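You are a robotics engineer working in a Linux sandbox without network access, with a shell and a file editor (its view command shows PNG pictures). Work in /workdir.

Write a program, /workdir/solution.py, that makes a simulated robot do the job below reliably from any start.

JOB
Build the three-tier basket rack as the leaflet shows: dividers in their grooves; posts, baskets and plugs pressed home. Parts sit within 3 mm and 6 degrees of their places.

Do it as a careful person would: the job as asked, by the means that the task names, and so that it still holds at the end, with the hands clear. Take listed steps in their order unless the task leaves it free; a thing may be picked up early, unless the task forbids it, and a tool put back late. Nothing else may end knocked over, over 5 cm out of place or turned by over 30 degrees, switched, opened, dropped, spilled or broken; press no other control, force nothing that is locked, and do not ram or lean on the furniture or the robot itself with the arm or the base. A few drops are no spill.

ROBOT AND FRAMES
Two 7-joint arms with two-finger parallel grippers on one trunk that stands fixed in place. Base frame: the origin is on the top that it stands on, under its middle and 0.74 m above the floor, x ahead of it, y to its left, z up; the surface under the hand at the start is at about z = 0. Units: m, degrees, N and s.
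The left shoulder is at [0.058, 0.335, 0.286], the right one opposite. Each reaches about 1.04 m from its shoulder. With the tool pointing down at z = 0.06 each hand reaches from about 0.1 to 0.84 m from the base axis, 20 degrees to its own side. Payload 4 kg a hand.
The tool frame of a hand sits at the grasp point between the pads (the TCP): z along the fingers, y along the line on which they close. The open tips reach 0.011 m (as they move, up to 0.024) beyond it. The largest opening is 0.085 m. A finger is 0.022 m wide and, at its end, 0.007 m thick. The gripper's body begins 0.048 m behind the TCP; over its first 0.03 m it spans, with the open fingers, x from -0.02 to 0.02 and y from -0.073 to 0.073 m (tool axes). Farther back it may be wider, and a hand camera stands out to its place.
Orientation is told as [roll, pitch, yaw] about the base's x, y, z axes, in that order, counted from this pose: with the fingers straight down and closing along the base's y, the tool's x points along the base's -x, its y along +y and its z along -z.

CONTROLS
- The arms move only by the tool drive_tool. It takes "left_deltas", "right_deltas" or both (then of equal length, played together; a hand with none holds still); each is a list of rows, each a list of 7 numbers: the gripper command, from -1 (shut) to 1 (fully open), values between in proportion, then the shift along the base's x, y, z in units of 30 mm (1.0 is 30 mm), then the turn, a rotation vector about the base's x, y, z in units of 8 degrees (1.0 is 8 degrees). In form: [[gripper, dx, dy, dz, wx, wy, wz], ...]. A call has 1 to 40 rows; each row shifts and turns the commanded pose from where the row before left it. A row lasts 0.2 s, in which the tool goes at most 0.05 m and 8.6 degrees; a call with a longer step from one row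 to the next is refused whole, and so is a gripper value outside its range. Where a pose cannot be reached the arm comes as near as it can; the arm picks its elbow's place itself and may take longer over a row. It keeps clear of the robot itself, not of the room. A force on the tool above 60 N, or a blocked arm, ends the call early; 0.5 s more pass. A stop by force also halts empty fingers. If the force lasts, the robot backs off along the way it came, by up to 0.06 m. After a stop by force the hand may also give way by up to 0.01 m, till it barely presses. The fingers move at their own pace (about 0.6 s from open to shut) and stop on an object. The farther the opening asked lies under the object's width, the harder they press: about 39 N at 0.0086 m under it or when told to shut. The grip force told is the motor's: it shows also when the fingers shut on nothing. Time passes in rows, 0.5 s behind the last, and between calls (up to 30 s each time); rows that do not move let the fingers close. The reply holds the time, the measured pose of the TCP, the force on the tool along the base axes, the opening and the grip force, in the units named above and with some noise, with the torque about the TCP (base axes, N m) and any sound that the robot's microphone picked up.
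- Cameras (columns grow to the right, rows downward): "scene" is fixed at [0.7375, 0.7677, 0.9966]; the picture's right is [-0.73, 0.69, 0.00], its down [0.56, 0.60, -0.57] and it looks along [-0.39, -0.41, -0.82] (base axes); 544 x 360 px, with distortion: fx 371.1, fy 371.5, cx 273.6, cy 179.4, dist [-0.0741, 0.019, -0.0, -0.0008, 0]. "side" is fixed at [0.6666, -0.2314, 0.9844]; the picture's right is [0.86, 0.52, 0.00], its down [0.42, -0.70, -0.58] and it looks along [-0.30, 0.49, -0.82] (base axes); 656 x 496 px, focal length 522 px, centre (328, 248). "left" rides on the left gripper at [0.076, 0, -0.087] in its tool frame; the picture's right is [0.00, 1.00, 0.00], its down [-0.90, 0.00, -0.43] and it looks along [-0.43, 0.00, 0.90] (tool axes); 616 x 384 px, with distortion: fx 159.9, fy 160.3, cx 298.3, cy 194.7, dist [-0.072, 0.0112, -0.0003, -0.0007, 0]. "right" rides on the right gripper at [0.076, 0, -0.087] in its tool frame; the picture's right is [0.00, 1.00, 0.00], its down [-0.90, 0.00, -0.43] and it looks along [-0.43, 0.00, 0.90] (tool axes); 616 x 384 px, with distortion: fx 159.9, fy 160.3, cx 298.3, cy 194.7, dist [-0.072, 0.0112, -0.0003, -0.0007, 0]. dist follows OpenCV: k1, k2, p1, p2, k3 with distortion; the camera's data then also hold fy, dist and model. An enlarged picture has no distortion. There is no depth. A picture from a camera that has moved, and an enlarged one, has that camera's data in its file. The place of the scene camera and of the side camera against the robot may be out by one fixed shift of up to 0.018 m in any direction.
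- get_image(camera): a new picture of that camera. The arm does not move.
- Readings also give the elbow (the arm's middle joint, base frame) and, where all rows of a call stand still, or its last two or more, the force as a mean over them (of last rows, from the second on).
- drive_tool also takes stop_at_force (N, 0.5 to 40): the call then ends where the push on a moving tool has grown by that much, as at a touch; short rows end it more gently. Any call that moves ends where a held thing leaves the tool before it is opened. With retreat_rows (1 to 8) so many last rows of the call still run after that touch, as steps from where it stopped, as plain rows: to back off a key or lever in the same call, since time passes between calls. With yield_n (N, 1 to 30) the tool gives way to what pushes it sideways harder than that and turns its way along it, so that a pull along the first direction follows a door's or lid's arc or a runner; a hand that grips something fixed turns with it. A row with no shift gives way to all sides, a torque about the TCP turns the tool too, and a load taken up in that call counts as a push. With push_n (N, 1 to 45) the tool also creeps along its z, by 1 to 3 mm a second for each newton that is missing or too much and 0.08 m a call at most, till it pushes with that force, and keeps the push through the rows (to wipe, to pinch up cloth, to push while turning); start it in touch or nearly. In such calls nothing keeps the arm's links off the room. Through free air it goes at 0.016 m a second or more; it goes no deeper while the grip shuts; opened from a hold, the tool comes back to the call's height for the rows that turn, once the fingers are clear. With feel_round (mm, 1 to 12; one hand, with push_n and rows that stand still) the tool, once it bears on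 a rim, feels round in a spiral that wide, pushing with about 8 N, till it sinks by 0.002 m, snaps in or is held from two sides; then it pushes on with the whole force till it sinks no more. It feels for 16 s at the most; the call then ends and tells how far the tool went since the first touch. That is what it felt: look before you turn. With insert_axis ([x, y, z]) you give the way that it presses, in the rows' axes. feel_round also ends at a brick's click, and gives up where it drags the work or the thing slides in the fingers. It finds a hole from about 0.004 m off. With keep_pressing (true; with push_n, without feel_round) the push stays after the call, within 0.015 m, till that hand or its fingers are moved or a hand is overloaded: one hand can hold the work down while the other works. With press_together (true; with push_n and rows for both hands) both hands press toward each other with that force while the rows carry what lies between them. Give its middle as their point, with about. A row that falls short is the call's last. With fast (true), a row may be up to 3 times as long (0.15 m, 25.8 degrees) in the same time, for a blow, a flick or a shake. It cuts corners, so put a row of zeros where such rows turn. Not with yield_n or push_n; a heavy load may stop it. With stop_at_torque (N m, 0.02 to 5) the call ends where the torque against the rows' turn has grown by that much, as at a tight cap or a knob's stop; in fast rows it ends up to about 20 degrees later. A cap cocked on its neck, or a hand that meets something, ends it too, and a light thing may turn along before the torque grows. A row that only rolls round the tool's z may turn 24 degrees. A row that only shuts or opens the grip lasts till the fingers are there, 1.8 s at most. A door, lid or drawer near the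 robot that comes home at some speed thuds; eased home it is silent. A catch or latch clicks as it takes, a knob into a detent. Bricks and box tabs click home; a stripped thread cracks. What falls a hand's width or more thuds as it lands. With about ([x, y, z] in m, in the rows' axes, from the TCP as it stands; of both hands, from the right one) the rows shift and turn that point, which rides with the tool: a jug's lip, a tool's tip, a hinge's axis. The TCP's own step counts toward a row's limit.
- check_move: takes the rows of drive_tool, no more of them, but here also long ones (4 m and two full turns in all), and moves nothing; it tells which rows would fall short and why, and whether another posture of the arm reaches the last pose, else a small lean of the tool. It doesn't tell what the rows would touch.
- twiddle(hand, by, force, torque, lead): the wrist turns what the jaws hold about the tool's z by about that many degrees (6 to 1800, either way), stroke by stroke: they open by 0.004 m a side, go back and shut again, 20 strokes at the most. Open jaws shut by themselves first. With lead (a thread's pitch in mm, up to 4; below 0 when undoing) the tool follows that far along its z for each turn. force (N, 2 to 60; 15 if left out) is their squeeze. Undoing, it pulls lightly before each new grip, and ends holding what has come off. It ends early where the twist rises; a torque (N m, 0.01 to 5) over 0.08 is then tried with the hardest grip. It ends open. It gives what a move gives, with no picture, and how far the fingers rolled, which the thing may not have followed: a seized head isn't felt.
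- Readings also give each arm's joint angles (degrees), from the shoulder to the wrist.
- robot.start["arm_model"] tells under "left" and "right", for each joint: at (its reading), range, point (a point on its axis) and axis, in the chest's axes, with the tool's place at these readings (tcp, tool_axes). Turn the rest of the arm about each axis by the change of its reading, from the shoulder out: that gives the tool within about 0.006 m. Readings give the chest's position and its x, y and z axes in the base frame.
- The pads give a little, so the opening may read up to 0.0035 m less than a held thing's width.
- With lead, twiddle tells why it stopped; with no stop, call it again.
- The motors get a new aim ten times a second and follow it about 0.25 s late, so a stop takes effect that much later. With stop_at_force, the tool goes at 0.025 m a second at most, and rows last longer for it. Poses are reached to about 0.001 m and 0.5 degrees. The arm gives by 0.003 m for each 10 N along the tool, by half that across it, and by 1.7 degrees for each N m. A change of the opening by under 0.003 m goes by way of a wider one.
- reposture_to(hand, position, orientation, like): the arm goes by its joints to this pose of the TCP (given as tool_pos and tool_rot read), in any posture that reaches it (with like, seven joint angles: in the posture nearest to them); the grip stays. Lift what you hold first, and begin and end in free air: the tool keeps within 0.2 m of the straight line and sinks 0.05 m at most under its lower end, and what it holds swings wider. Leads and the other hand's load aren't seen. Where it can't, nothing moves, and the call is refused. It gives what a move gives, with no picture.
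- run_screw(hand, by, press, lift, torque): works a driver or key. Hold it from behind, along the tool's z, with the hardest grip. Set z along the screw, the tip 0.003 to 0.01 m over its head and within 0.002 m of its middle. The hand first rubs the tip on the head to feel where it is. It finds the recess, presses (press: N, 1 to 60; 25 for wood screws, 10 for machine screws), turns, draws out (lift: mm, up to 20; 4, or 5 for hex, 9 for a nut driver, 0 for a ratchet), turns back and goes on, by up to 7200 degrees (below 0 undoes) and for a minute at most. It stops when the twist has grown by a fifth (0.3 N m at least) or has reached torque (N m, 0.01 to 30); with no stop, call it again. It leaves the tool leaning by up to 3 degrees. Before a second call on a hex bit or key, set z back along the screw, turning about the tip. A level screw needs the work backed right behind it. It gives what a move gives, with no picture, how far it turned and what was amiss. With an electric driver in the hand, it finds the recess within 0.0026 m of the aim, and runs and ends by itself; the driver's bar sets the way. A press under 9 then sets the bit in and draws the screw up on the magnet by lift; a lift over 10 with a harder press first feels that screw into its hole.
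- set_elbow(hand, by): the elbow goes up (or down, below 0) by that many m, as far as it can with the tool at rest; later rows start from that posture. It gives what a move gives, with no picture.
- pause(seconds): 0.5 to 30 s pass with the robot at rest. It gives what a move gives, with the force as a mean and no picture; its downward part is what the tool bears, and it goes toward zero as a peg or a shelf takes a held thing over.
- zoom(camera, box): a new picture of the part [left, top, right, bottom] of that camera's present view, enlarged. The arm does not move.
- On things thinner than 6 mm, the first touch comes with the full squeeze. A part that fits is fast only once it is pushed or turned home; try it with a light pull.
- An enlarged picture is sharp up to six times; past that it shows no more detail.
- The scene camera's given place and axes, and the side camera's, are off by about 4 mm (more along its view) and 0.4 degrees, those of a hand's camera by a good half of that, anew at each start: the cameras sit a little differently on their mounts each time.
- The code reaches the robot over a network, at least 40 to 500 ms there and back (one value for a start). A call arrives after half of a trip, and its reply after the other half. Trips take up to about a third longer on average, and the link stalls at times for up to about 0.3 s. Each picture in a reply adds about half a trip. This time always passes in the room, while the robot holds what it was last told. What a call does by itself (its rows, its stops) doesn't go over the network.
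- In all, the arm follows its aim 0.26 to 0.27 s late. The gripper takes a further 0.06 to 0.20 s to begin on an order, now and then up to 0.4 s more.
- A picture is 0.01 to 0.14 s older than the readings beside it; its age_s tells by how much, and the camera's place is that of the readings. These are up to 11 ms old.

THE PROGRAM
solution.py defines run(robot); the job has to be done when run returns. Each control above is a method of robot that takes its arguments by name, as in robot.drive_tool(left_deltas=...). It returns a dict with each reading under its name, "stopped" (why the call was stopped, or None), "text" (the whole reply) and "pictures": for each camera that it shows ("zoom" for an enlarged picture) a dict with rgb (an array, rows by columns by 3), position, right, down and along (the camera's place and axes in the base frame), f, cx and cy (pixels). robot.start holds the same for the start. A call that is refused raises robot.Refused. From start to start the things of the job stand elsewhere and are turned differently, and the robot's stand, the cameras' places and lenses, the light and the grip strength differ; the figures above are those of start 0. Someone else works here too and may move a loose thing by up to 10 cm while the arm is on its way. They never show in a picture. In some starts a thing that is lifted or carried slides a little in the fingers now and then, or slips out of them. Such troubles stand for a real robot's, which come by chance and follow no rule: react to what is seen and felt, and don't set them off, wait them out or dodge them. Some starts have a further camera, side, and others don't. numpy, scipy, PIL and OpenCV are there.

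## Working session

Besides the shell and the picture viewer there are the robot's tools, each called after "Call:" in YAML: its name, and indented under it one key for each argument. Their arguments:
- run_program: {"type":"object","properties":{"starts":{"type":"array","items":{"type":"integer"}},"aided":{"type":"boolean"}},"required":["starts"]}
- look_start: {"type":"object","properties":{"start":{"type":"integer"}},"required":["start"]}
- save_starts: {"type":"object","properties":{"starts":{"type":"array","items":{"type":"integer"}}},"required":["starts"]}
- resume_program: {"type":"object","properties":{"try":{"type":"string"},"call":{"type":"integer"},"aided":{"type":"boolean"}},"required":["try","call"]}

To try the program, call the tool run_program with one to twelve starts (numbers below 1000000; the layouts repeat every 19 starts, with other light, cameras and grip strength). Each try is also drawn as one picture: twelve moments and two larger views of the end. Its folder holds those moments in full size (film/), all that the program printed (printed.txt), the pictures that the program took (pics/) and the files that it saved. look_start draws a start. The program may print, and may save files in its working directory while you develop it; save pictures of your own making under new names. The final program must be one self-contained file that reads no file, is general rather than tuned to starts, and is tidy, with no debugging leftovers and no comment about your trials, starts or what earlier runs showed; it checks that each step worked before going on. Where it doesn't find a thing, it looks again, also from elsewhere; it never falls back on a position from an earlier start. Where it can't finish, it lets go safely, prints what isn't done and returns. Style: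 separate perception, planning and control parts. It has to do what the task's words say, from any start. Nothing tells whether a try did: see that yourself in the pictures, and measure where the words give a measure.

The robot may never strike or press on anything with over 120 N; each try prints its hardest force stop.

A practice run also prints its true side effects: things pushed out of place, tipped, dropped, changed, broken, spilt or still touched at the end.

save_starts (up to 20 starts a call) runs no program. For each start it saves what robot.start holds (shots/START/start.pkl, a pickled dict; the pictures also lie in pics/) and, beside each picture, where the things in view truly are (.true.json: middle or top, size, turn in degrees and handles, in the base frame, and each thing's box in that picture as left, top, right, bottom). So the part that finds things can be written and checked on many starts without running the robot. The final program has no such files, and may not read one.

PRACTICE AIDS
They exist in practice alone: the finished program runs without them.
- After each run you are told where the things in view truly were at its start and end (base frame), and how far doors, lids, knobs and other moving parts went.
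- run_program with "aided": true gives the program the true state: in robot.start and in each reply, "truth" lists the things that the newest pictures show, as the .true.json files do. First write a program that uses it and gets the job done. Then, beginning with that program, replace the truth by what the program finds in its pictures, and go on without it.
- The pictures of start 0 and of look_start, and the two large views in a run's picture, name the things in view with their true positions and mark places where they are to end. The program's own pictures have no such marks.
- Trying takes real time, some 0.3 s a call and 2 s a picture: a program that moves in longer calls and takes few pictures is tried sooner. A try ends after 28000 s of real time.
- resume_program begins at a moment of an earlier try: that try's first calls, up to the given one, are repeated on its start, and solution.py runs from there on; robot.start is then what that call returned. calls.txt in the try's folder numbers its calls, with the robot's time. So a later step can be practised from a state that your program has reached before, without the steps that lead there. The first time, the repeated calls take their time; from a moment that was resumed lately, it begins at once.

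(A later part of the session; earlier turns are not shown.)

```bash
cd /workdir && cat src/20_perception.py
```

```text
# ======================================================================================
# Perception: parts' poses from pictures
# ======================================================================================

class View:
    """An undistorted picture. mount is the correction of its camera's pose, shared by all its pictures."""

    def __init__(self, picture, mount):
        self.rgb = np.asarray(picture["rgb"], np.uint8)
        axes = Rotation.from_matrix(np.column_stack([picture["right"], picture["down"], picture["along"]]))
        self.told = pose_of(picture["position"], axes.as_matrix())
        self.mount = mount
        self.focal = np.array([picture["f"], picture.get("fy", picture["f"])], float)
        self.centre = np.array([picture["cx"], picture["cy"]], float)
        self.size = np.array(self.rgb.shape[1::-1])

    @property
    def pose(self):
        return nudged(self.told, self.mount)

    def project(self, points, pose=None):
        local = transform(inverse(self.pose if pose is None else pose), points)
        return local[..., :2] / np.maximum(local[..., 2:], 1e-3) * self.focal + self.centre

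    def sees(self, points, border=2):
        pixels = self.project(points)
        return ((pixels > border) & (pixels < self.size - 1 - border)).all(-1)

    def on_plane(self, pixels, height):
        """Where the pixels' rays meet the level plane."""
        pose, pixels = self.pose, np.asarray(pixels, float)
        rays = np.concatenate([(pixels - self.centre) / self.focal, np.ones_like(pixels[..., :1])], -1) @ pose[:3, :3].T
        return pose[:3, 3] + rays * (height - pose[2, 3]) / np.minimum(rays[..., 2:], -0.05)

    def flatten(self, image, plane, half, grain):
        """The image as it lies on the x-y plane of a pose; outside the picture it is nan."""
        xs, ys = (np.arange(-round(h / grain), round(h / grain) + 1) * grain for h in half)
        points = np.stack(np.broadcast_arrays(xs[None], ys[:, None], 0.0), -1)
        return sample(image, self.project(transform(plane, points)), np.nan), points


def sample(image, pixels, outside=0.0):
    grid = np.ascontiguousarray(pixels, np.float32).reshape(-1, pixels.shape[-2], 2)
    pieces = [cv2.remap(image, grid[i:i + 30000], None, cv2.INTER_LINEAR, borderMode=cv2.BORDER_CONSTANT,
                        borderValue=(outside,) * 4) for i in range(0, len(grid), 30000)]
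    return np.concatenate(pieces).reshape(pixels.shape[:-1] + image.shape[2:])


def colourfulness(view, colour):
    """How strongly each pixel shows a basket's colour, whatever its brightness."""
    rgb = cv2.GaussianBlur(view.rgb.astype(np.float32), (0, 0), 0.5)
    weights = {"blue": (-1, 0, 1), "pink": (0.8, -2, 1.2), "yellow": (-0.6, 1.6, -1)}[colour]
    return rgb @ np.float32(weights) / (rgb.sum(2) + 40)


def disc(radius):
    return cv2.getStructuringElement(cv2.MORPH_ELLIPSE, (2 * int(radius) + 1,) * 2)


# --- Baskets: found by colour and outline, measured by the holes in their floors ---

FLOOR_LEVEL = -0.046
HOLE_PITCH = np.array([0.01349, 0.01320])
HOLE_CELLS = np.array([cell for cell in lattice(range(15), range(8)) if tuple(cell) not in ((7, 3), (7, 4))])
HOLES = np.column_stack([(HOLE_CELLS - (7, 3.5)) * HOLE_PITCH, np.full(len(HOLE_CELLS), FLOOR_LEVEL)])
_CORNER = 0.012 * np.array([(np.cos(a), np.sin(a), 0) for a in np.arange(12) * np.pi / 6])
BASKET_HULL = np.vstack([(SOCKETS[:, None] + _CORNER + (0, 0, z)).reshape(-1, 3) for z in (0, -0.022)]
                        + [lattice((-0.106, 0.106), (-0.060, 0.060), (-BASKET_HEIGHT,))])


def basket_outlines(view, colour, top):
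    """Level poses of baskets whose outlines fit patches of the colour, the best first."""
    score = colourfulness(view, colour)
    mask = (score > max(0.07, 0.42 * np.percentile(score, 99))).astype(np.uint8)
    mask = cv2.morphologyEx(cv2.morphologyEx(mask, cv2.MORPH_OPEN, disc(1)), cv2.MORPH_CLOSE, disc(1))
    ways = np.array([(np.cos(a), np.sin(a)) for a in np.arange(48) * np.pi / 24]).T
    found = []
    for contour in cv2.findContours(mask, cv2.RETR_EXTERNAL, cv2.CHAIN_APPROX_SIMPLE)[0]:
        if cv2.contourArea(contour) < 1500:
            continue
        pixels = contour[:, 0].astype(float)
        middle, sides, angle = cv2.minAreaRect(np.float32(view.on_plane(pixels, top)[:, :2] * 1000))
        if not (170 < max(sides) < 340 and 110 < min(sides) < 240):
            continue
        extents = pixels @ ways
        inside = ((pixels > 1) & (pixels < view.size - 2)).all(1)[extents.argmax(0)]

        def misfit(x):
            hull = view.project(transform(level_pose((x[0], x[1], top), x[2]), BASKET_HULL))
            return ((hull @ ways).max(0) - extents.max(0)) * inside

        guess = [middle[0] / 1000, middle[1] / 1000, angle + (0 if sides[0] > sides[1] else 90)]
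        fit = least_squares(misfit, guess, loss="cauchy", f_scale=2.0, x_scale=(0.001, 0.001, 0.5))
        found.append((np.abs(fit.fun).mean(), level_pose((fit.x[0], fit.x[1], top), fit.x[2])))
    return [pose for _, pose in sorted(found, key=lambda entry: entry[0])]


def hole_spots(view, colour, pose):
    """The middles of what look like floor holes, in the frame of a basket at about this pose."""
    grain = 0.0006
    flat, points = view.flatten(colourfulness(view, colour), pose @ pose_of((0, 0, FLOOR_LEVEL)), (0.135, 0.085), grain)
    flat = np.nan_to_num(flat, nan=-1.0)
    window = np.ones((25, 25), np.uint8)
    solid = cv2.morphologyEx(cv2.GaussianBlur(flat, (0, 0), 1.0), cv2.MORPH_CLOSE, window)
    open_ = np.maximum(cv2.morphologyEx(cv2.GaussianBlur(flat, (0, 0), 2.0), cv2.MORPH_OPEN, window), 0)
    mask = (solid > 0.04) & (solid - flat > np.maximum(0.5 * (solid - open_), 0.025))
    mask = cv2.morphologyEx(mask.astype(np.uint8), cv2.MORPH_OPEN, disc(2))
    _, _, stats, middles = cv2.connectedComponentsWithStats(mask, connectivity=4)
    sides, areas = stats[:, 2:4] * grain, stats[:, 4] * grain ** 2
    good = (sides.min(1) > 0.0048) & (sides.max(1) < 0.0122) & (areas > 0.62 * sides.prod(1))
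    if good.any():
        good &= areas > 0.68 * np.median(areas[good])
    return np.column_stack([points[0, 0, :2] + middles[good] * grain, np.full(good.sum(), FLOOR_LEVEL)])


def _largest_lattice(spots):
    """The largest group of spots that are each other's neighbours in the floor's grid, with their cells."""
    steps = (spots[None, :, :2] - spots[:, None, :2]) / HOLE_PITCH
    cells = np.round(steps)
    linked = (np.abs(cells).sum(2) == 1) & (np.linalg.norm(steps - cells, axis=2) < 0.25)
    best, left = {}, set(range(len(spots)))
    while left:
        queue = [left.pop()]
        group = {queue[0]: np.zeros(2)}
        for i in queue:
            for j in left.intersection(np.flatnonzero(linked[i]).tolist()):
                group[j] = group[i] + cells[i, j]
                left.remove(j)
                queue.append(j)
        best = max(best, group, key=len)
    return np.array(list(best)), np.array(list(best.values()))


@dataclass
class Sighting:
    """Floor holes of a basket, matched to pixels of a view."""
    view: View
    holes: np.ndarray
    pixels: np.ndarray
    pose: np.ndarray


FREE = (0.02, 0.02, 0.02, 0.15, 0.15, 0.15)
STANDING = (0.02, 0.02, 0.0003, 0.0002, 0.0002, 0.15)


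def _fit_holes(view, pose, holes, pixels, doubt):
    camera = view.pose

    def misfit(step):
        return np.r_[(view.project(transform(nudged(pose, step), holes), camera) - pixels).ravel(), 0.3 * step / doubt]

    return nudged(pose, least_squares(misfit, np.zeros(6), loss="soft_l1", f_scale=0.5, x_scale=0.001, max_nfev=25).x)


def _matched(view, pose, pixels, within):
    """The floor holes that have a spot within so many m, and those spots' pixels."""
    local = inverse(pose)
    eye, camera = transform(local, view.pose[:3, 3]), local @ view.pose
    rays = np.column_stack([(pixels - view.centre) / view.focal, np.ones(len(pixels))]) @ camera[:3, :3].T
    spots = eye + rays * (FLOOR_LEVEL - eye[2]) / rays[:, 2:]
    gaps = np.linalg.norm(HOLES[:, None] - spots[None], axis=2)
    near = gaps.min(1) < within
    return HOLES[near], pixels[gaps.argmin(1)[near]]


def sight_basket(view, colour, guess, doubt=STANDING, fewest=16):
    """A basket's exact pose near a guess, or None."""
    spots = hole_spots(view, colour, guess)
    if len(spots) < fewest:
        return None
    pixels = view.project(transform(guess, spots))
    members, cells = _largest_lattice(spots)
    if len(members) < 8:
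        return None
    cells += np.round(np.median(spots[members, :2] / HOLE_PITCH + (7, 3.5) - cells, axis=0))
    holes = np.column_stack([(cells - (7, 3.5)) * HOLE_PITCH, spots[members, 2]])
    pose = _fit_holes(view, guess, holes, pixels[members], doubt)
    options = [pose @ pose_of((*(shift * HOLE_PITCH), 0)) for shift in lattice(range(-2, 3), range(-1, 2))]
    pose = max(options, key=lambda option: len(_matched(view, option, pixels, 0.003)[0]) - gap_between(option, guess) / 0.009)
    for within in (0.003, 0.0012):
        holes, matches = _matched(view, pose, pixels, within)
        if len(holes) < fewest:
            return None
        pose = _fit_holes(view, pose, holes, matches, doubt)
        if within == 0.003:
            pixels = view.project(transform(pose, hole_spots(view, colour, pose)))
            if len(pixels) < fewest:
                return None
    return Sighting(view, holes, matches, pose) if np.ptp(holes[:, :2], axis=0).min() > 0.025 else None


def calibrate(sightings, mounts):
    """Corrects the cameras' mounts in place from sightings of one basket that stood still; gives its pose."""
    pose = level_pose(sightings[0].pose[:3, 3], yaw_of(sightings[0].pose))
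    which = [[sighting.view.mount is mount for mount in mounts].index(True) for sighting in sightings]
    mount_doubt = np.tile([0.002, 0.002, 0.004] + [0.004] * 3, len(mounts))
    view_doubt = np.tile([0.0003] * 3 + [0.0007] * 3, len(sightings))

    def misfit(x):
        basket = nudged(pose, x[:6])
        shared, own = x[6:6 + len(mount_doubt)], x[6 + len(mount_doubt):]
        errors = [0.3 * shared / mount_doubt, 0.3 * own / view_doubt, 0.3 * x[3:5] / 0.0003]
        for sighting, i, extra in zip(sightings, which, own.reshape(-1, 6)):
            camera = nudged(sighting.view.told, shared[6 * i:6 * i + 6] + extra)
            misses = (sighting.view.project(transform(basket, sighting.holes), camera) - sighting.pixels).ravel()
            errors.append(0.5 * misses / (1 + (misses / 0.7) ** 2) ** 0.25)
        return np.concatenate(errors)

    x = least_squares(misfit, np.zeros(6 + len(mount_doubt) + len(view_doubt)), x_scale=0.001, max_nfev=12).x
    for i, mount in enumerate(mounts):
        mount[:] = x[6 + 6 * i:12 + 6 * i]
    return nudged(pose, x[:6])
```

```bash
cd /workdir && cat src/30_planning.py
```

```text
# ======================================================================================
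# Planning: the arms' kinematics, clearances and routes
# ======================================================================================

class Linkage:
    """One arm's kinematics, for many postures at a time. Joint angles are in rad."""

    def __init__(self, start, hand):
        model = start["arm_model"][hand]
        chest = pose_of(start["chest position"], np.array(start["chest axes"]).T)
        self.zero = np.radians(model["at"])
        self.limits = np.radians(model["range"])
        self.points = transform(chest, model["point"])
        self.axes = unit(np.array(model["axis"]) @ chest[:3, :3].T)
        self.tool = chest @ pose_of(model["tcp"], Rotation.from_matrix(np.array(model["tool_axes"]).T).as_matrix())
        self.shoulder = self.points[1]

    def forward(self, q):
        """The tool's poses, and a point and the axis of each joint."""
        q = np.atleast_2d(q)
        turn, shift = np.tile(np.eye(3), (len(q), 1, 1)), np.zeros((len(q), 3))
        points, axes = np.empty((len(q), 7, 3)), np.empty((len(q), 7, 3))
        for i in range(7):
            points[:, i], axes[:, i] = turn @ self.points[i] + shift, turn @ self.axes[i]
            cross = np.cross(np.eye(3), self.axes[i])
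            angle = (q[:, i] - self.zero[i])[:, None, None]
            turn = turn @ (np.eye(3) + np.sin(angle) * cross + (1 - np.cos(angle)) * (cross @ cross))
            shift = points[:, i] - turn @ self.points[i]
        poses = np.tile(np.eye(4), (len(q), 1, 1))
        poses[:, :3, :3], poses[:, :3, 3] = turn @ self.tool[:3, :3], turn @ self.tool[:3, 3] + shift
        return poses, points, axes

    def _first_guess(self, goals):
        q = np.tile(np.sign(self.zero[3]) * np.radians([0, 15, 0, 95, 0, 70, 0]), (len(goals), 1))
        _, points, _ = self.forward(q[:1])
        ahead = points[0, 5] - self.shoulder
        wrists = goals[:, :3, 3] - 0.31 * goals[:, :3, 2] - self.shoulder
        swing = np.arctan2(wrists[:, 1], wrists[:, 0]) - np.arctan2(ahead[1], ahead[0])
        q[:, 0] = _wrapped(swing * np.sign(self.axes[0, 2]))
        poses, _, axes = self.forward(q)
        have, want = poses[:, :3, 1], goals[:, :3, 1]
        q[:, 6] = np.arctan2((np.cross(have, want) * axes[:, 6]).sum(1), (have * want).sum(1))
        return q

    def solve(self, goals, near=None):
        """Elbow-up postures for the poses, and how far (rad) each stays inside the joints' limits."""
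        goals = np.reshape(goals, (-1, 4, 4))
        q = self._first_guess(goals) if near is None else np.broadcast_to(near, (len(goals), 7)).copy()
        free, open_ = [0, 1, 3, 4, 5, 6], np.arange(len(goals))
        for _ in range(40):
            poses, points, axes = self.forward(q[open_])
            twist = Rotation.from_matrix(goals[open_, :3, :3] @ poses[:, :3, :3].transpose(0, 2, 1)).as_rotvec()
            error = np.hstack([goals[open_, :3, 3] - poses[:, :3, 3], 0.3 * twist])
            jacobian = np.concatenate([np.cross(axes, poses[:, None, :3, 3] - points), 0.3 * axes], 2)[:, free]
            normal = jacobian @ jacobian.transpose(0, 2, 1) + 1e-5 * np.eye(6)
            step = np.linalg.solve(normal, jacobian @ error[..., None])[..., 0]
            step *= np.minimum(1, 0.35 / np.maximum(np.abs(step).max(1, keepdims=True), 1e-9))
            q[np.ix_(open_, free)] += step
            open_ = open_[np.linalg.norm(error, axis=1) > 1e-4]
            if not len(open_):
                break
        if near is None:
            q = _wrapped(q)
        slack = np.minimum(q - self.limits[:, 0], self.limits[:, 1] - q)
        slack[:, 3] = np.minimum(slack[:, 3], np.abs(q[:, 3]) - np.radians(15))
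        slack[:, 5] = np.minimum(slack[:, 5], np.sign(self.zero[3]) * q[:, 5] - np.radians(5))
        slack = slack.min(1)
        slack[open_] = -1.0
        return q, slack


def _wrapped(angles):
    return (angles + np.pi) % (2 * np.pi) - np.pi


def tip_length(opening):
    """How far the finger tips reach beyond the TCP."""
    return float(np.interp(opening, (0, 0.02, 0.042, 0.064, 0.085), (0.024, 0.024, 0.022, 0.018, 0.011)))


def finger_balls(opening):
    half, tip = opening / 2, tip_length(opening)
    side = [(0.0065, half + 0.0045, tip - 0.004, 0.0045), (0.005, half + 0.007, tip - 0.014, 0.007),
            (0.005, half + 0.007, tip - 0.026, 0.007), (0.005, half + 0.010, tip - 0.036, 0.009)]
    return np.array([(i * x, j * y, z, r) for x, y, z, r in side for i in (-1, 1) for j in (-1, 1)])


def palm_balls(opening):
    half, tip, knuckle = opening / 2, tip_length(opening), 0.048 + 0.15 * opening
    side = [(0.006, half + 0.017, tip - 0.049, 0.014), (0.006, (half + 0.017 + knuckle) / 2, tip - 0.070, 0.014),
            (0.006, knuckle, tip - 0.092, 0.015)]
    links = [(i * x, j * y, z, r) for x, y, z, r in side for i in (-1, 1) for j in (-1, 1)]
    body = [(0, -0.016, -0.070, 0.023), (0, 0.016, -0.070, 0.023), (0, 0, -0.098, 0.038), (0, 0, -0.125, 0.042),
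            (-0.043, 0, -0.102, 0.024), (0.080, 0, -0.100, 0.027), (0.050, 0, -0.110, 0.020),
            (0.058, -0.028, -0.155, 0.024), (0.058, 0, -0.155, 0.024), (0.058, 0.028, -0.155, 0.024)]
    wrist = [(0, 0, z, 0.046) for z in (-0.16, -0.20, -0.24, -0.28)]
    return np.array(links + body + wrist)


def arm_balls(points):
    """Balls along the upper arm and the forearm, from the joints' points of many postures."""
    shoulder, elbow, wrist = points[:, 1, None], points[:, 3, None], points[:, 5, None]
    upper = shoulder + np.linspace(0.07, 1, 14)[:, None] * (elbow - shoulder)
    fore = elbow + np.linspace(0.12, 1, 8)[:, None] * (wrist - elbow)
    return np.concatenate([upper, fore], 1), np.r_[[0.050] * 13, 0.062, [0.048] * 7, 0.056]


class Obstacles:
    """Rounded boxes, each a pose with half sizes and a rounding."""

    def __init__(self, boxes):
        self.turns = np.array([pose[:3, :3] for pose, _, _ in boxes])
        self.middles = np.array([pose[:3, 3] for pose, _, _ in boxes])
        self.halves = np.array([half for _, half, _ in boxes], float)
        self.roundings = np.array([rounding for _, _, rounding in boxes], float)

    def clearance(self, centres, radii, most=0.06):
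        """The least gap of each set of balls; centres has the shape (sets, balls, 3)."""
        gaps = np.full(len(centres), most)
        reach = np.abs(self.turns) @ self.halves[..., None]
        reach = reach[..., 0] + (self.roundings + radii.max() + most)[:, None]
        low, high = centres.min(1), centres.max(1)
        for i in range(len(self.middles)):
            near = ((low < self.middles[i] + reach[i]) & (high > self.middles[i] - reach[i])).all(1)
            if near.any():
                out = np.abs((centres[near] - self.middles[i]) @ self.turns[i]) - self.halves[i]
                distance = np.linalg.norm(np.maximum(out, 0), axis=2) + np.minimum(out.max(2), 0)
                gaps[near] = np.minimum(gaps[near], (distance - radii).min(1) - self.roundings[i])
        return gaps


def boxes_of(part):
    return [(part.pose @ pose_of(middle), half, rounding) for middle, half, rounding in SOLIDS[part.kind]]


@dataclass
class Load:
    """A held part and its pose in the tool frame."""
    part: Part
    pose: np.ndarray


@dataclass
class Workshop:
    """What is known to stand in the room."""
    parts: list = field(default_factory=list)
    fixtures: list = field(default_factory=list)

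    def loose(self, kind):
        return [part for part in self.parts if part.kind == kind and not part.fitted]


class Planner:
    """Finds postures and routes for one arm that keep clear of the room and of the other arm."""

    ROUTE_MARGIN = 0.022

    def __init__(self, linkage, workshop):
        self.linkage, self.workshop = linkage, workshop
        self.other_arm = []

    def body(self, q, opening):
        """The arm and its hand as obstacles for the other arm."""
        poses, points, _ = self.linkage.forward(q)
        centres, radii = arm_balls(points)
        boxes = [(pose_of(centre), (0, 0, 0), radius + 0.02) for centre, radius in zip(centres[0, ::2], radii[::2])]
        boxes.append((poses[0] @ pose_of((0.02, 0, -0.19)), (0.03, 0.025, 0.12), 0.07))
        boxes.append((poses[0] @ pose_of((0, 0, -0.02)), (0, opening / 2, 0.02), 0.045))
        return boxes + [self._column()]

    def _column(self):
        x, y, z = self.linkage.shoulder
        return pose_of((x, y, z / 2)), (0, 0, z / 2), 0.056

    def _obstacles(self, without, extra=()):
        boxes = [box for part in self.workshop.parts if part not in without for box in boxes_of(part)]
        return Obstacles(boxes + self.workshop.fixtures + self.other_arm + list(extra))

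    def clearance(self, q, opening, load=None, touching=(), fingers=True):
        """The least gap for each posture. The fingers and the load may come near the parts in touching."""
        poses, points, _ = self.linkage.forward(q)
        held = [load.part] if load else []

        def gaps(balls, without):
            centres = balls[:, :3] @ poses[:, :3, :3].transpose(0, 2, 1) + poses[:, None, :3, 3]
            upper, radii = arm_balls(points)
            to_arm = np.linalg.norm(centres[:, :, None] - upper[:, None, :10:2], axis=3) - radii[0]
            return np.minimum(self._obstacles(without, [self._column()]).clearance(centres, balls[:, 3]),
                              (to_arm.min(2) - balls[:, 3]).min(1))

        least = np.minimum(self._obstacles(held).clearance(*arm_balls(points)) + 0.004, gaps(palm_balls(opening), held))
        if fingers:
            least = np.minimum(least, gaps(finger_balls(opening), held + list(touching)))
        if load:
            balls = BALLS[load.part.kind].copy()
            balls[:, :3] = transform(load.pose, balls[:, :3])
            least = np.minimum(least, gaps(balls, held + list(touching)))
        return least

    def _stations(self, q, opening, load):
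        """Clear postures above and beyond the tool's place at q."""
        pose = self.linkage.forward(q)[0][0]
        outward = unit((pose[:3, 3] - self.linkage.shoulder) * (1, 1, 0))
        goals = [shifted(pose, rise * UP + out * way) for rise in (0, 0.05, 0.11, 0.19, 0.29, 0.40)
                 for out, way in ((0, outward), (0.08, outward), (0.18, outward), (0.12, np.array([1.0, 0, 0])))
                 if (rise or out) and pose[2, 3] + rise < 0.58]
        postures, slack = self.linkage.solve(np.array(goals), near=q)
        postures = postures[slack > 0.02]
        return postures[self.clearance(postures, opening, load) > self.ROUTE_MARGIN] if len(postures) else postures

    def _leg_is_clear(self, a, b, ends, opening, load):
        share = np.linspace(0, 1, 2 + int(np.degrees(np.abs(b - a)[:6].sum() + np.abs(b - a)[6] / 3) / 2.0))
        postures = a + share[:, None] * (b - a)
        places = self.linkage.forward(postures)[0][:, :3, 3]
        from_a, from_b = (np.linalg.norm(places - places[i], axis=1) for i in (0, -1))
        needed = np.minimum(self.ROUTE_MARGIN, np.minimum(ends[0] + 0.1 * from_a, ends[1] + 0.1 * from_b) - 0.002)
        coarse = slice(None, None, 5)
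        return all((self.clearance(postures[part], opening, load) >= needed[part]).all() for part in (coarse, slice(None)))

    def route(self, start, goal, opening, load=None):
        """Postures to pass from start to goal, the goal included, or None."""
        ends = self.clearance(np.array([start, goal]), opening, load)
        if self._leg_is_clear(start, goal, ends, opening, load):
            return [goal]
        nodes = np.vstack([start, goal, self._stations(start, opening, load), self._stations(goal, opening, load)])
        gaps = np.r_[ends, np.full(len(nodes) - 2, 1.0)]
        steps = np.abs(nodes[:, None] - nodes[None])
        cost = steps.max(2) + 0.15 * steps.sum(2) + 0.3
        queue, settled = [(0.0, 0.0, (0,))], set()
        while queue:
            _, so_far, path = heapq.heappop(queue)
            at = path[-1]
            if at in settled or (len(path) > 1 and not self._leg_is_clear(
                    nodes[path[-2]], nodes[at], gaps[[path[-2], at]], opening, load)):
                continue
            if at == 1:
                return [nodes[i] for i in path[1:]]
            settled.add(at)
            for i in set(range(len(nodes))) - settled:
                heapq.heappush(queue, (so_far + cost[at, i] + (cost[i, 1] if i != 1 else 0), so_far + cost[at, i], path + (i,)))
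        return None

    def rate_approaches(self, goals, retreats, opening, load=None, touching=(), final_opening=None):
        """For tool poses that are reached in a straight line from goal + retreat: the postures at the
        line's start and a margin (m), below 0 where the line is out of reach or not clear."""
        goals = np.asarray(goals)
        retreats = np.broadcast_to(retreats, (len(goals), 3))
        postures, slack = self.linkage.solve(shifted(goals, retreats))
        margin = np.full(len(goals), 0.03)
        q = postures.copy()
        for share in (1.0, 0.0, 0.33, 0.66):
            alive = np.flatnonzero((slack > np.radians(2.5)) & (margin > 0))
            if not len(alive):
                break
            q[alive], here = self.linkage.solve(shifted(goals[alive], share * retreats[alive]), near=postures[alive])
            slack[alive] = np.minimum(slack[alive], here)
            near = touching if share < 1 else ()
            margin[alive] = np.minimum(margin[alive], self.clearance(q[alive], opening, load, near))
            if final_opening is not None:
                margin[alive] = np.minimum(margin[alive], self.clearance(q[alive], final_opening, None, near))
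        return postures, np.minimum(margin, (np.degrees(slack) - 2.5) * 0.002)


@dataclass
class Hold:
    """A way to hold a part: the tool's pose in the part's frame, and the opening to come with."""
    pose: np.ndarray
    opening: float
    width: float
    cost: float


def holds_for(kind):
    pitches = (0, -10, 10, -18, 18, -25, 25, -32, 32)
    if kind == "post":
        return [Hold(tool_pose((0, 0, -0.021), 0, pitch), 0.031, 0.017, abs(pitch) / 25) for pitch in pitches]
    if kind == "divider":
        return [Hold(tool_pose((0, 0, -0.001), 0, pitch), 0.022, 0.0025, abs(pitch) / 25) for pitch in pitches]
    if kind == "plug":
        return [Hold(tool_pose((0, 0, -0.011), 0, pitch) @ pose_of((0, 0, -0.024)), 0.042, 0.020, abs(pitch) / 12)
                for pitch in pitches]
    return [Hold(tool_pose((0, 0.0660, -0.010), yaw, pitch), 0.044, 0.0245, abs(pitch) / 12)
            for yaw in (0, 180) for pitch in pitches[:7]]


def symmetries_of(kind):
    return np.array([level_pose((0, 0, 0), yaw) for yaw in range(0, 360, 15 if kind in ("post", "plug") else 180)])


HOVER = {"post": 0.072, "divider": 0.060, "plug": 0.050, "basket": 0.065}


@dataclass
class Transfer:
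    """How one arm takes a part to its seat: the part's frames at both ends, turned to suit the hold."""
    hand: str
    hold: Hold
    pick_turn: np.ndarray
    pick_posture: np.ndarray
    seat: np.ndarray
    seat_posture: np.ndarray
    cost: float


def margin_cost(margins):
    return np.where(margins > 0.0015, 4.0 * (1 - np.minimum(margins, 0.016) / 0.016) ** 2, np.inf)


def plan_transfer(planner, hand, posture, part, seats, receivers):
    """The cheapest hold and postures for this arm, or None."""
    turns, rise = symmetries_of(part.kind), HOVER[part.kind] * UP
    targets = np.concatenate([seat @ turns for seat in seats])
    best = None
    for hold in holds_for(part.kind):
        if best and best.cost < hold.cost + 1.0:
            continue
        load = Load(part, inverse(hold.pose))
        at_seat, seat_margin = planner.rate_approaches(targets @ hold.pose, rise, hold.width, load, receivers, hold.opening)
        if seat_margin.max() <= 0:
            continue
        at_part, part_margin = planner.rate_approaches(part.pose @ turns @ hold.pose, rise, hold.opening, None, [part])
        cost = (hold.cost + (margin_cost(part_margin) + 0.3 * np.abs(at_part - posture).max(1))[:, None]
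                + margin_cost(seat_margin) + 0.4 * np.abs(at_part[:, None] - at_seat).max(2))
        i, j = np.unravel_index(np.argmin(cost), cost.shape)
        if np.isfinite(cost[i, j]) and (best is None or cost[i, j] < best.cost):
            best = Transfer(hand, hold, turns[i], at_part[i], targets[j], at_seat[j], cost[i, j])
    return best


def plan_reach(planner, posture, goals, costs, retreat, opening, touching=()):
    """The cheapest of the tool poses that the empty hand reaches: (cost, pose, posture at the retreat), or None."""
    postures, margins = planner.rate_approaches(goals, retreat, opening, None, touching)
    cost = costs + margin_cost(margins) + 0.5 * np.abs(postures - posture).max(1)
    i = np.argmin(cost)
    return (cost[i], goals[i], postures[i]) if np.isfinite(cost[i]) else None


def plan_look(planner, posture, lens, target, distance, slant, bearing, opening, load=None, wrist=None):
    """A clear tool pose and posture from which the camera has the target ahead of the fingers, or None.

    The camera stands about so far from the target, slant degrees off the vertical, toward the bearing
    (degrees from +x; None leaves it free). wrist is the angle wished for the last joint."""
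    options = []
    for yaw, extra, more, off in itertools.product(range(0, 360, 20), (0, 0.05, 0.11), (0, 14, 28), (0, 17)):
        tool = tool_pose((0, 0, 0), yaw, 25 - off - slant - more)
        sight = tool[:3, :3] @ turned("y", off) @ lens[:3, 2]
        aside = 0 if bearing is None else abs((yaw - bearing) % 360 - 180)
        options.append((shifted(tool, target - (distance + extra) * sight - tool[:3, :3] @ lens[:3, 3]),
                        extra / 0.06 + more / 14 + aside / 20 + abs(25 - off - slant - more) / 60))
    poses, costs = map(np.array, zip(*[option for option in options if option[1] < 6]))
    postures, slack = planner.linkage.solve(poses)
    costs = costs + 0.5 * np.abs(postures - posture).max(1) + np.where(slack > 0.06, 0, np.inf)
    if wrist is not None:
        costs += np.abs(np.degrees(postures[:, 6]) - wrist) / 20
    for batch in np.array_split(np.argsort(costs), 12):
        good = batch[(planner.clearance(postures[batch], opening, load) > 0.028) & np.isfinite(costs[batch])]
        if len(good):
            return poses[good[0]], postures[good[0]]
    return None
```

```bash
cd /workdir && cat src/40_control.py dev/debug.py dev/e2.py dev/off.py dev/build
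```

```text
# ======================================================================================
# Control: the arms' moves, with what they felt and heard
# ======================================================================================

class Link:
    """Calls the robot and keeps its latest readings."""

    def __init__(self, robot):
        self.robot, self.readings = robot, dict(robot.start)

    def call(self, control, **arguments):
        try:
            reply = getattr(self.robot, control)(**arguments)
        except self.robot.Refused as refusal:
            raise Trouble(f"{control} was refused: {refusal}") from refusal
        self.readings.update(reply)
        return reply


def heard(reply, *sounds):
    lines = [line for line in reply["text"].splitlines() if "heard" in line]
    return sum(line.count(sound) for line in lines for sound in sounds)


class Arm:
    """One arm with its gripper."""

    SHIFT_UNIT, TURN_UNIT = 0.030, 8.0
    OPENINGS, COMMANDS = (0, 0.013, 0.021, 0.030, 0.042, 0.064, 0.085), (-1, -0.7, -0.5, -0.3, 0, 0.5, 1)

    def __init__(self, link, hand, workshop):
        self.link, self.hand = link, hand
        self.linkage = Linkage(link.readings, hand)
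        self.planner = Planner(self.linkage, workshop)
        self.command = 1.0
        self.load = None

    def _reading(self, name):
        return np.array(self.link.readings[f"{self.hand}_{name}"], float)

    @property
    def pose(self):
        roll, pitch, yaw = self._reading("tool_rot")
        return tool_pose(self._reading("tool_pos"), yaw, pitch, roll)

    @property
    def posture(self):
        return np.radians(self._reading("joint angles"))

    @property
    def opening(self):
        return float(self._reading("grip_width"))

    @property
    def force(self):
        return self._reading("contact_force")

    def _drive(self, steps, **options):
        rows = [[self.command, *map(float, step[:3] / self.SHIFT_UNIT), *map(float, step[3:] / self.TURN_UNIT)]
                for step in np.asarray(steps, float)]
        return self.link.call("drive_tool", **{f"{self.hand}_deltas": rows}, **options)

    def set_opening(self, opening):
        self.command = float(np.interp(opening, self.OPENINGS, self.COMMANDS))
        return self._drive(np.zeros((1, 6)))

    def settle_at(self, pose, posture):
        """Goes by the joints to a pose close by or along a leg that is known to be clear."""
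        angles = Rotation.from_matrix(pose[:3, :3] @ FINGERS_DOWN).as_euler("xyz", degrees=True)
        reply = self.link.call("reposture_to", hand=self.hand, position=pose[:3, 3].tolist(),
                               orientation=angles.tolist(), like=np.degrees(posture).tolist())
        if reply["stopped"]:
            raise Trouble(f"the {self.hand} arm was stopped: {reply['stopped']}")

    def travel(self, pose, posture=None):
        """Goes to the pose by a clear route."""
        if posture is None:
            (posture,), (slack,) = self.linkage.solve(pose, near=self.posture)
            if slack <= 0:
                raise Trouble("a pose is out of reach")
        here = self.posture
        route = self.planner.route(here, posture, self.opening, self.load)
        if route is None:
            raise Trouble(f"the {self.hand} arm has no clear route")
        stops = []
        for station in route:
            pieces = 1 + int(np.degrees(np.abs(station - here)[:6].max()) / 55)
            stops += [here + (station - here) * (i + 1) / pieces for i in range(pieces)]
            here = station
        for stop in stops[:-1]:
            self.settle_at(self.linkage.forward(stop)[0][0], stop)
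        self.settle_at(pose, posture)

    def glide(self, shift, turn=(0, 0, 0), step=0.012, **options):
        """Moves the tool in a straight line; turn is a rotation vector."""
        rows = int(np.clip(np.ceil(max(np.linalg.norm(shift) / step, np.linalg.norm(turn) / 3)), 1, 40))
        return self._drive(np.tile(np.r_[shift, turn] / rows, (rows, 1)), **options)

    def probe(self, shift, force, step=0.004):
        """Moves in a straight line until the push has grown by the force; tells whether it did."""
        return self.glide(np.asarray(shift, float), step=step, stop_at_force=force)

    def push(self, force, way=-UP, rows=6, **options):
        """Presses along the way with the force."""
        return self._drive(np.zeros((rows, 6)), push_n=force, insert_axis=list(map(float, way)), **options)


class Camera:
    """A hand's camera. It takes enlarged pictures, which have no distortion."""

    def __init__(self, link, arm):
        self.link, self.arm = link, arm
        picture = link.readings["pictures"][arm.hand]
        self.mount = np.zeros(6)
        self.whole = View(picture, self.mount)
        self.distortion = picture.get("dist", (0, 0))[:2]
        self.lens = inverse(arm.pose) @ self.whole.told

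    def view(self, points, least=1.6):
        """A picture, enlarged at least so many times, of the part of the view that holds the points."""
        local = transform(inverse(nudged(self.arm.pose @ self.lens, self.mount)), points)
        rays = np.clip(local[:, :2] / np.maximum(local[:, 2:], 0.01), -1.4, 1.4)
        square = (rays ** 2).sum(1, keepdims=True)
        pixels = rays * (1 + self.distortion[0] * square + self.distortion[1] * square ** 2) * self.whole.focal + self.whole.centre
        size = self.whole.size * np.clip((np.ptp(pixels, axis=0) / self.whole.size).max(), 1 / 6, 1 / least)
        corner = np.clip((pixels.min(0) + pixels.max(0) - size) / 2, 0, self.whole.size - size)
        reply = self.link.call("zoom", camera=self.arm.hand, box=[int(side) for side in (*corner, *(corner + size))])
        return View(reply["pictures"]["zoom"], self.mount)


class Station:
    """Both arms. One works at a time, while the other waits out of its way."""

    PARKED = {"left": tool_pose((0.37, 0.68, 0.36), -140), "right": tool_pose((0.33, -0.33, 0.38), -140)}

    def __init__(self, robot, workshop):
        self.link = Link(robot)
        self.arms = {hand: Arm(self.link, hand, workshop) for hand in HANDS}
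        self.cameras = {hand: Camera(self.link, self.arms[hand]) for hand in HANDS}
        self.parked = {hand: self.arms[hand].linkage.solve(self.PARKED[hand])[0][0] for hand in HANDS}

    def other(self, hand):
        return self.arms[HANDS[1 - HANDS.index(hand)]]

    def mind(self, hand, as_parked=False):
        """Gives the arm, with its planner told where the other one is, or will be."""
        other = self.other(hand)
        self.arms[hand].planner.other_arm = other.planner.body(
            self.parked[other.hand] if as_parked else other.posture, other.opening)
        return self.arms[hand]

    def is_parked(self, hand):
        return gap_between(self.arms[hand].pose, self.PARKED[hand]) < 0.02

    def park(self, hand):
        if not self.is_parked(hand):
            self.mind(hand).travel(self.PARKED[hand], self.parked[hand])

    def use(self, hand):
        self.park(self.other(hand).hand)
        return self.mind(hand)

    def look(self, hand, points, distance, slant=15, bearing=None, wrist=None):
        """Moves the hand's camera to face the points, and takes their picture; None where it can't."""
        arm, camera = self.mind(hand), self.cameras[hand]
        plan = plan_look(arm.planner, arm.posture, camera.lens, np.mean(points, 0), distance, slant, bearing,
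                         arm.opening, arm.load, wrist)
        if plan is None:
            return None
        arm.travel(*plan)
        return camera.view(points)




# ---------------------------------------------------------------- development only
import builtins, pickle, time as _time
np.set_printoptions(suppress=True, precision=4, linewidth=200)
_log = open('log.txt', 'w')
def log(*a): builtins.print(*a, file=_log, flush=True)
STARTS={(0.338, 0.5): 0, (0.391, 0.427): 1, (0.431, 0.456): 2, (0.375, 0.461): 3, (0.409, 0.575): 4, (0.365, 0.548): 5, (0.395, 0.433): 6, (0.212, 0.78): 7, (0.475, 0.599): 8, (0.37, 0.506): 9, (0.388, 0.468): 10, (0.393, 0.427): 11, (0.369, 0.507): 12, (0.463, 0.523): 13, (0.446, 0.559): 14, (0.453, 0.53): 15, (0.414, 0.628): 16, (0.411, 0.474): 17, (0.382, 0.461): 18, (0.442, 0.609): 19}
def start_no(robot):
    p=robot.start['left_tool_pos']
    return min(STARTS.items(),key=lambda kv:abs(kv[0][0]-p[0])+abs(kv[0][1]-p[1]))[1]
_call = Link.call
_n = [0]
_keys = set()
_tag = ['']
_truth = []
def _moved(r):
    T = r.get('truth') or []
    if not _truth: _truth.extend(T); return
    for t in T:
        c = np.array(t['centre']); same = [u for u in _truth if u['name'] == t['name']]
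        u = min(same, key=lambda u: np.linalg.norm(c - u['centre'])) if same else None
        if u is None or np.linalg.norm(c - u['centre']) > 0.0015 or abs(t['tilt'] - u['tilt']) > 1:
            log('      TRUE', t['name'], t['centre'], 'yaw', t['yaw'], 'tilt', t['tilt']); _truth.append(t)
def ps(P): return f'{(P[:3,3]*1000).round(1)} {Rotation.from_matrix(P[:3,:3]).as_euler("xyz",degrees=True).round(2)}'
def _logged(self, control, **a):
    _n[0] += 1
    try:
        r = _call(self, control, **a)
    except Trouble as e:
        log(f'#{_n[0]} {control} REFUSED', str(e)[:300]); raise
    if control in ('zoom', 'get_image'):
        for k, p in r['pictures'].items():
            q = dict(p); q['readings'] = {k: v for k, v in self.readings.items() if k.startswith(('left_', 'right_', 'truth'))}; q['camera'] = a['camera']
            q['rgb'] = None; q['tag'] = _tag[0]
            cv2.imwrite(f'c{_n[0]:04d}.png', p['rgb'][:, :, ::-1]); pickle.dump(q, open(f'c{_n[0]:04d}.pkl', 'wb'))
        log(f'#{_n[0]} {control}', a, _tag[0]); _tag[0] = ''; _moved(r); return r
    h = a.get('hand') or ('left' if 'left_deltas' in a else 'right')
    d = ''
    if control == 'drive_tool':
        rows = np.array(a[h + '_deltas']); d = f'g={rows[-1,0]:.2f} d={(rows[:,1:4].sum(0)*30).round(1)} n={len(rows)} ' + str({k: v for k, v in a.items() if 'deltas' not in k})
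    if control == 'reposture_to':
        d = f"err={((np.array(r[h+'_tool_pos'])-a['position'])*1000).round(1)} dq={np.abs(np.array(r[h+'_joint angles'])-a['like']).max():.1f}"
    log(f"#{_n[0]} t={r['t']:.1f} {h[0]} {control[:5]} {d} -> {r[h+'_tool_pos']} {r[h+'_tool_rot']} F{r[h+'_contact_force']} T{r[h+'_ft_torque']} w={r[h+'_grip_width']}", 'STOP:' + str(r['stopped'])[:60] if r['stopped'] else '')
    for l in r['text'].split('\n'):
        if not l.startswith(('t:', 'left_', 'right_', 'chest')) and 'allow a turn' not in l and 'as much as was asked' not in l and l.strip(): log('      >>', l[:330])
    return r
Link.call = _logged
def box(c, h): return np.array(c) + lattice((-1, 1), (-1, 1), (-1, 1)) * h
class Exp:
    def __init__(s, robot):
        s.W = Workshop(); s.n = start_no(robot)
        s.W.fixtures = [(pose_of((0.3, 0.3, -0.05)), (1, 1.5, 0.05), 0), (pose_of((0, 0, 0.5)), (0.01, 0.01, 0.5), 0.05),
                  (pose_of((0.035, 0.61, 0.14), turned('y', -25)), (0.01, 0.22, 0.16), 0)]
        s.S = Station(robot, s.W); s.link = s.S.link; s.arms = s.S.arms; s.cams = s.S.cameras
        s.known = {}
        s.note(robot.start)
    def note(s, r):
        for t in r.get('truth', []): s.known[(t['name'], tuple(t['centre']))] = t
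    def view(s, h, pts, tag, least=1.6):
        _tag[0] = tag; return s.cams[h].view(pts, least)
    def true(s, kind, near):
        T = [t for t in s.link.readings.get('truth', []) if kind in t['name']]
        return min(T, key=lambda t: np.linalg.norm(np.array(t['centre'][:2]) - near[:2])) if T else None
    def survey(s):
        guard = (pose_of((0.32, 0.3, 0.06)), (0.25, 0.55, 0.06), 0); s.W.fixtures.append(guard); V = []
        for h, p in (('left', (0.33, 0.52, 0.33)), ('right', (0.33, 0.0, 0.33))):
            a = s.S.mind(h); P = tool_pose(p, 180); a.travel(P, a.linkage.solve(P)[0][0])
        for h, y in (('left', 0.52), ('right', 0.0)):
            V.append(s.view(h, box((0.32, y, 0.03), (0.2, 0.3, 0)), 'survey', 2)); s.note(s.link.readings)
            V.append(s.view(h, box((0.40, y, 0.03), (0.1, 0.2, 0)), 'survey3', 2)); s.note(s.link.readings)
        s.W.fixtures.remove(guard); s.B = {}
        for c, top in (('blue', 0.072), ('pink', 0.06), ('yellow', 0.06)):
            G = [(g, v) for v in V for g in basket_outlines(v, c, top)]; R = [sight_basket(v, c, g) for g, v in G]
            log(c, [(ps(g), r and (len(r.holes), ps(r.pose))) for (g, v), r in zip(G, R)])
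            ok = [r.pose for r in R if r] + [g for g, v in G]
            s.B[c] = Part('basket', ok[0], c, c == 'blue')
        s.W.parts = list(s.B.values())
        for (name, c), t in sorted(s.known.items(), key=lambda kv: (kv[0][1][0], -kv[0][1][1] if 'post' in kv[0][0] else kv[0][1][1])):
            for k in ('post', 'divider', 'plug'):
                if k in name: s.W.parts.append(Part(k, level_pose((*c[:2], t['foot_top_z'][1]))))
        blue = s.B['blue']; G = []
        for h in ('right', 'left'):
            s.S.use(h)
            for wrist, d, slant in ((-100, 0.20, 10), (-30, 0.27, 45), (35, 0.32, 8), (100, 0.22, 30)):
                _tag[0] = 'calib'; v = s.S.look(h, transform(blue.pose, BASKET_HULL), d, slant, wrist=wrist)
                r = v and sight_basket(v, 'blue', blue.pose, FREE); log('  calib', r and (len(r.holes), ps(r.pose)))
                if r: G.append(r)
        blue.pose = calibrate(G, [s.cams[h].mount for h in HANDS])
        log('CALIB', ps(blue.pose), [np.r_[s.cams[h].mount[:3] * 1000, np.degrees(s.cams[h].mount[3:])].round(2) for h in HANDS])
        pickle.dump({h: s.cams[h].mount for h in HANDS}, open('mounts.pk', 'wb'))
    def remeasure(s, h, b, tag='recv'):
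        r = sight_basket(s.view(h, transform(b.pose, HOLES), tag, 2), b.colour, b.pose)
        log('  RECV', b.colour, r and (len(r.holes), ps(r.pose)))
        if r: b.pose = r.pose
    def goto(s, a, p): a.settle_at(p, a.linkage.solve(p, near=a.posture)[0][0])
    def fetch(s, part, base, offs, recv, hands=HANDS):
        for attempt in range(3):
            seats = [base.pose @ o for o in offs]
            plans = [p for h in hands for p in [plan_transfer(s.S.mind(h, True).planner, h, s.arms[h].posture, part, seats, recv)] if p]
            T = min(plans, key=lambda p: p.cost + (0.6 if s.S.is_parked(p.hand) else 0)); T.local = inverse(base.pose) @ T.seat
            log('=== PLAN', part.kind, part.pose[:3, 3], '->', T.seat[:3, 3], T.hand, round(T.hold.cost, 2))
            a = s.S.use(T.hand); H = HOVER[part.kind]
            a.set_opening(T.hold.opening)
            a.travel(shifted(part.pose @ T.pick_turn @ T.hold.pose, H * UP), T.pick_posture)
            if part.kind == 'basket':
                old = part.pose; s.remeasure(a.hand, part, 'hover_basket')
                s.goto(a, shifted(part.pose @ T.pick_turn @ T.hold.pose, H * UP)); break
            s.view(a.hand, transform(part.pose, box((0, 0, -0.015), (0.07, 0.07, 0.015) if part.kind == 'divider' else (0.035, 0.035, 0.015))), 'hover_' + part.kind)
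            t = s.true(part.kind, part.pose[:3, 3]); d = np.linalg.norm(np.array(t['centre'][:2]) - part.pose[:2, 3]) if t else 1
            if d < 0.003: break
            log('  MOVED', t); s.view(a.hand, box(part.pose[:3, 3], (0.12, 0.12, 0)), 'wide'); t = s.true(part.kind, part.pose[:3, 3]); part.pose = level_pose((*t['centre'][:2], t['foot_top_z'][1]))
        a.probe(-H * UP, 6)
        if part.kind == 'plug': s.view(a.hand, transform(part.pose, box((0, 0, -0.01), (0.025, 0.025, 0.015))), 'down_plug')
        a.set_opening(0)
        a.load = Load(part, inverse(T.hold.pose))
        a.glide(H * UP, step=0.008)
        if part.kind != 'post' or s.k == 0: s.inhand(a, 'lifted_')
        a.travel(shifted(T.seat @ T.hold.pose, H * UP), T.seat_posture)
        if part.kind != 'basket': s.remeasure(a.hand, base)
        T.seat = base.pose @ T.local
        return a, T
    def inhand(s, a, tag):
        part = a.load.part; P = a.pose @ a.load.pose
        log('  EXPECT', part.kind, ps(P @ pose_of((0, 0, -{'post': 0.0525, 'plug': 0.0115, 'divider': 0.0245, 'basket': 0.024}[part.kind]))))
        pts = {'post': box((0, 0, -0.075), (0.015, 0.015, 0.04)), 'plug': box((0, 0, -0.01), (0.015, 0.015, 0.015)), 'divider': box((0, 0, -0.025), (0.07, 0.01, 0.025)), 'basket': HOLES}[part.kind]
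        v = s.view(a.hand, transform(P, pts), tag + part.kind)
        pickle.dump(P, open(f'c{_n[0]:04d}.exp', 'wb'))
        if part.kind == 'basket':
            r = sight_basket(v, part.colour, P, FREE); log('  INHAND', r and (len(r.holes), ps(inverse(P) @ r.pose)))
            if r: a.load.pose = inverse(a.pose) @ r.pose
    def near(s, a, T, dz, off=(0, 0, 0)): s.goto(a, shifted(T.seat @ inverse(a.load.pose), dz * UP + off))
    def depth(s, a, T): d = (a.pose @ a.load.pose)[:3, 3] - T.seat[:3, 3]; log('   above seat mm', (d * 1000).round(1)); return d[2]
    def leave(s, a, T, part):
        a.set_opening(T.hold.opening); a.load = None; part.pose = T.seat; part.fitted = True
        a.glide(HOVER[part.kind] * UP)
    def posts_below(s, b): return [p for p in s.W.parts if p.kind == 'post' and p.fitted and p.pose[2, 3] < b.pose[2, 3]]
    def divider(s, basket, x):
        part = s.W.loose('divider')[0]
        a, T = s.fetch(part, basket, [level_pose((x, 0, 0.004), 90)], [basket], ['left'])
        s.inhand(a, 'held_'); P = a.pose @ a.load.pose
        _tag[0] = 'observe'; s.S.look('right', transform(P, box((0, 0, -0.025), (0.08, 0.01, 0.035))), 0.38, 60, -70); pickle.dump(P, open(f'c{_n[0]:04d}.exp', 'wb')); s.S.mind('left')
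        s.near(a, T, 0.04)
        a.probe(-0.046 * UP, 5); s.depth(a, T)
        s.leave(a, T, part); s.view('left', transform(part.pose, box((0, 0, -0.025), (0.08, 0.02, 0.03))), 'after_divider'); s.view('right', transform(part.pose, box((0, 0, -0.025), (0.08, 0.02, 0.03))), 'observe_after')
    def post(s, basket, k):
        part = s.W.loose('post')[0]; s.k = k
        a, T = s.fetch(part, basket, [pose_of(SOCKETS[k] + (0, 0, TIER - SPIGOT))], [basket] + s.posts_below(basket))
        s.inhand(a, 'held_')
        s.near(a, T, 0.02)
        a.probe(-0.024 * UP, 4)
        if s.depth(a, T) > 0.010: a.push(12, feel_round=5)
        else: a.push(14)
        s.depth(a, T); s.leave(a, T, part)
        s.view(a.hand, transform(part.pose, box((0, 0, -0.04), (0.025, 0.025, 0.05))), 'after_post')
    def basket(s, part, below):
        posts = [p for p in s.W.parts if p.kind == 'post' and p.fitted]
        s.remeasure(s.last, below)
        a, T = s.fetch(part, below, [pose_of((0, 0, TIER))], posts + [below])
        s.inhand(a, 'held_'); s.near(a, T, 0.025); s.inhand(a, 'near_')
        for off in (((0.004, 0, 0), (0.003, 0, 0), (0.002, 0, 0)), ((-0.004, 0, 0), (-0.003, 0, 0), (-0.002, 0, 0)), ((0, 0.003, 0), (0, 0.002, 0)), ((0, -0.003, 0), (0, -0.002, 0)), (), ())[s.n % 6] + ((0, 0, 0),):
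            s.near(a, T, 0.017, off); log('  OFFSET', off)
            a.probe(-0.021 * UP, 4); d = s.depth(a, T); s.inhand(a, 'touch_'); d = s.depth(a, T)
            if d < 0.008: break
            a.glide(0.012 * UP)
        if s.n % 2: a.push(10); s.depth(a, T); s.inhand(a, 'pushed_'); s.depth(a, T)
        s.leave(a, T, part)
        r = sight_basket(s.view(a.hand, transform(part.pose, HOLES), 'after_basket', 2), part.colour, part.pose, FREE); log('  AFTER', r and ps(inverse(T.seat) @ r.pose))
        a = s.press(transform(part.pose, (0, 0, -0.045)), (10, 20), [part], [a.hand])
        a.glide(0.06 * UP); r = sight_basket(s.view(a.hand, transform(part.pose, HOLES), 'after_basket', 2), part.colour, part.pose, FREE); log('  AFTER', r and ps(inverse(T.seat) @ r.pose))
        for k in range(4): s.press(transform(part.pose, SOCKETS[k]), (14,), [part] + posts, ['left'])
    def press(s, pt, force, touching, hands=HANDS):
        C = [(y, t) for t in (0, -12, -22) for y in range(0, 360, 30)]
        goals = np.array([tool_pose(pt, y, t) @ pose_of((0, 0, -0.024)) for y, t in C])
        plans = [(p, h) for h in hands for p in [plan_reach(s.S.mind(h, True).planner, s.arms[h].posture, goals, np.array([abs(t) / 10 for y, t in C]), 0.03 * UP, 0.0, touching)] if p]
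        (c, g, q), h = min(plans, key=lambda p: p[0][0])
        log('=== PRESS', pt, h); a = s.S.use(h)
        if a.opening > 0.003: a.set_opening(0)
        a.travel(shifted(g, 0.03 * UP), q)
        a.probe(-0.034 * UP, 3); log('   above', ((a.pose[:3, 3] - g[:3, 3]) * 1000).round(1))
        for f in force:
            a.push(f); log('   above', ((a.pose[:3, 3] - g[:3, 3]) * 1000).round(1))
        a.glide(0.035 * UP); return a
    def plug(s, basket, k):
        part = s.W.loose('plug')[0]
        a, T = s.fetch(part, basket, [pose_of(SOCKETS[k] + (0, 0, PLUG_DOME))], [basket] + s.posts_below(basket))
        s.inhand(a, 'held_'); s.near(a, T, 0.018)
        a.probe(-0.022 * UP, 4)
        if s.depth(a, T) > 0.008: a.push(12, feel_round=5)
        else: a.push(14)
        s.depth(a, T); s.leave(a, T, part); s.view(a.hand, transform(part.pose, box((0, 0, -0.01), (0.025, 0.025, 0.015))), 'after_plug')
def run(robot):
    try:
        e = Exp(robot); e.survey(); B = e.B
        e.divider(B['blue'], -0.04)
        for k in np.argsort(transform(B['blue'].pose, SOCKETS)[:, 1]): e.post(B['blue'], k)
        e.last = [h for h in HANDS if not e.S.is_parked(h)][0]
        e.basket(B['pink'], B['blue'])
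        for k in np.argsort(-transform(B['pink'].pose, SOCKETS)[:, 0])[:2]: e.plug(B['pink'], k)
    except Exception:
        import traceback; log(traceback.format_exc())
"""offline helpers"""
import glob,os,pickle,sys,time
exec(''.join(open(f).read() for f in sorted(glob.glob('/workdir/src/*.py'))))
sys.path.insert(0,'/workdir/tmp'); from mont import mont
np.set_printoptions(suppress=True,precision=4,linewidth=170)
def load(path,mounts=None):
    p=pickle.load(open(path+'.pkl','rb'))
    if p.get('rgb') is None: p['rgb']=cv2.imread(path+'.png')[:,:,::-1].copy()
    cam=p.get('camera') or p.get('hand')
    v=View(p,mounts[cam] if mounts and cam in mounts else np.zeros(6)); v.raw=p; v.name=os.path.basename(path); v.cam=cam; return v
def draw(v,pts,col=(255,0,0),im=None,s=2,px=False):
    if im is None: im=cv2.resize(v.rgb[:,:,::-1],None,fx=s,fy=s,interpolation=cv2.INTER_CUBIC)
    for u in (pts if px else v.project(pts)).reshape(-1,2):
        if np.abs(u).max()<5000: cv2.circle(im,(int((u[0]+.5)*s),int((u[1]+.5)*s)),1,col[::-1],-1)
    return im
def ps(P): return f'{(P[:3,3]*1000).round(1)} {Rotation.from_matrix(P[:3,:3]).as_euler("xyz",degrees=True).round(2)}'
#!/bin/bash
# dev/build            -> final file;   dev/build extra.py ... -> with debug and extras appended
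cd /workdir
if [ $# -eq 0 ]; then cat src/*.py > solution.py; else cat src/*.py dev/debug.py "$@" > solution.py; fi
python -c "import ast;ast.parse(open('solution.py').read())" && wc -l solution.py
```

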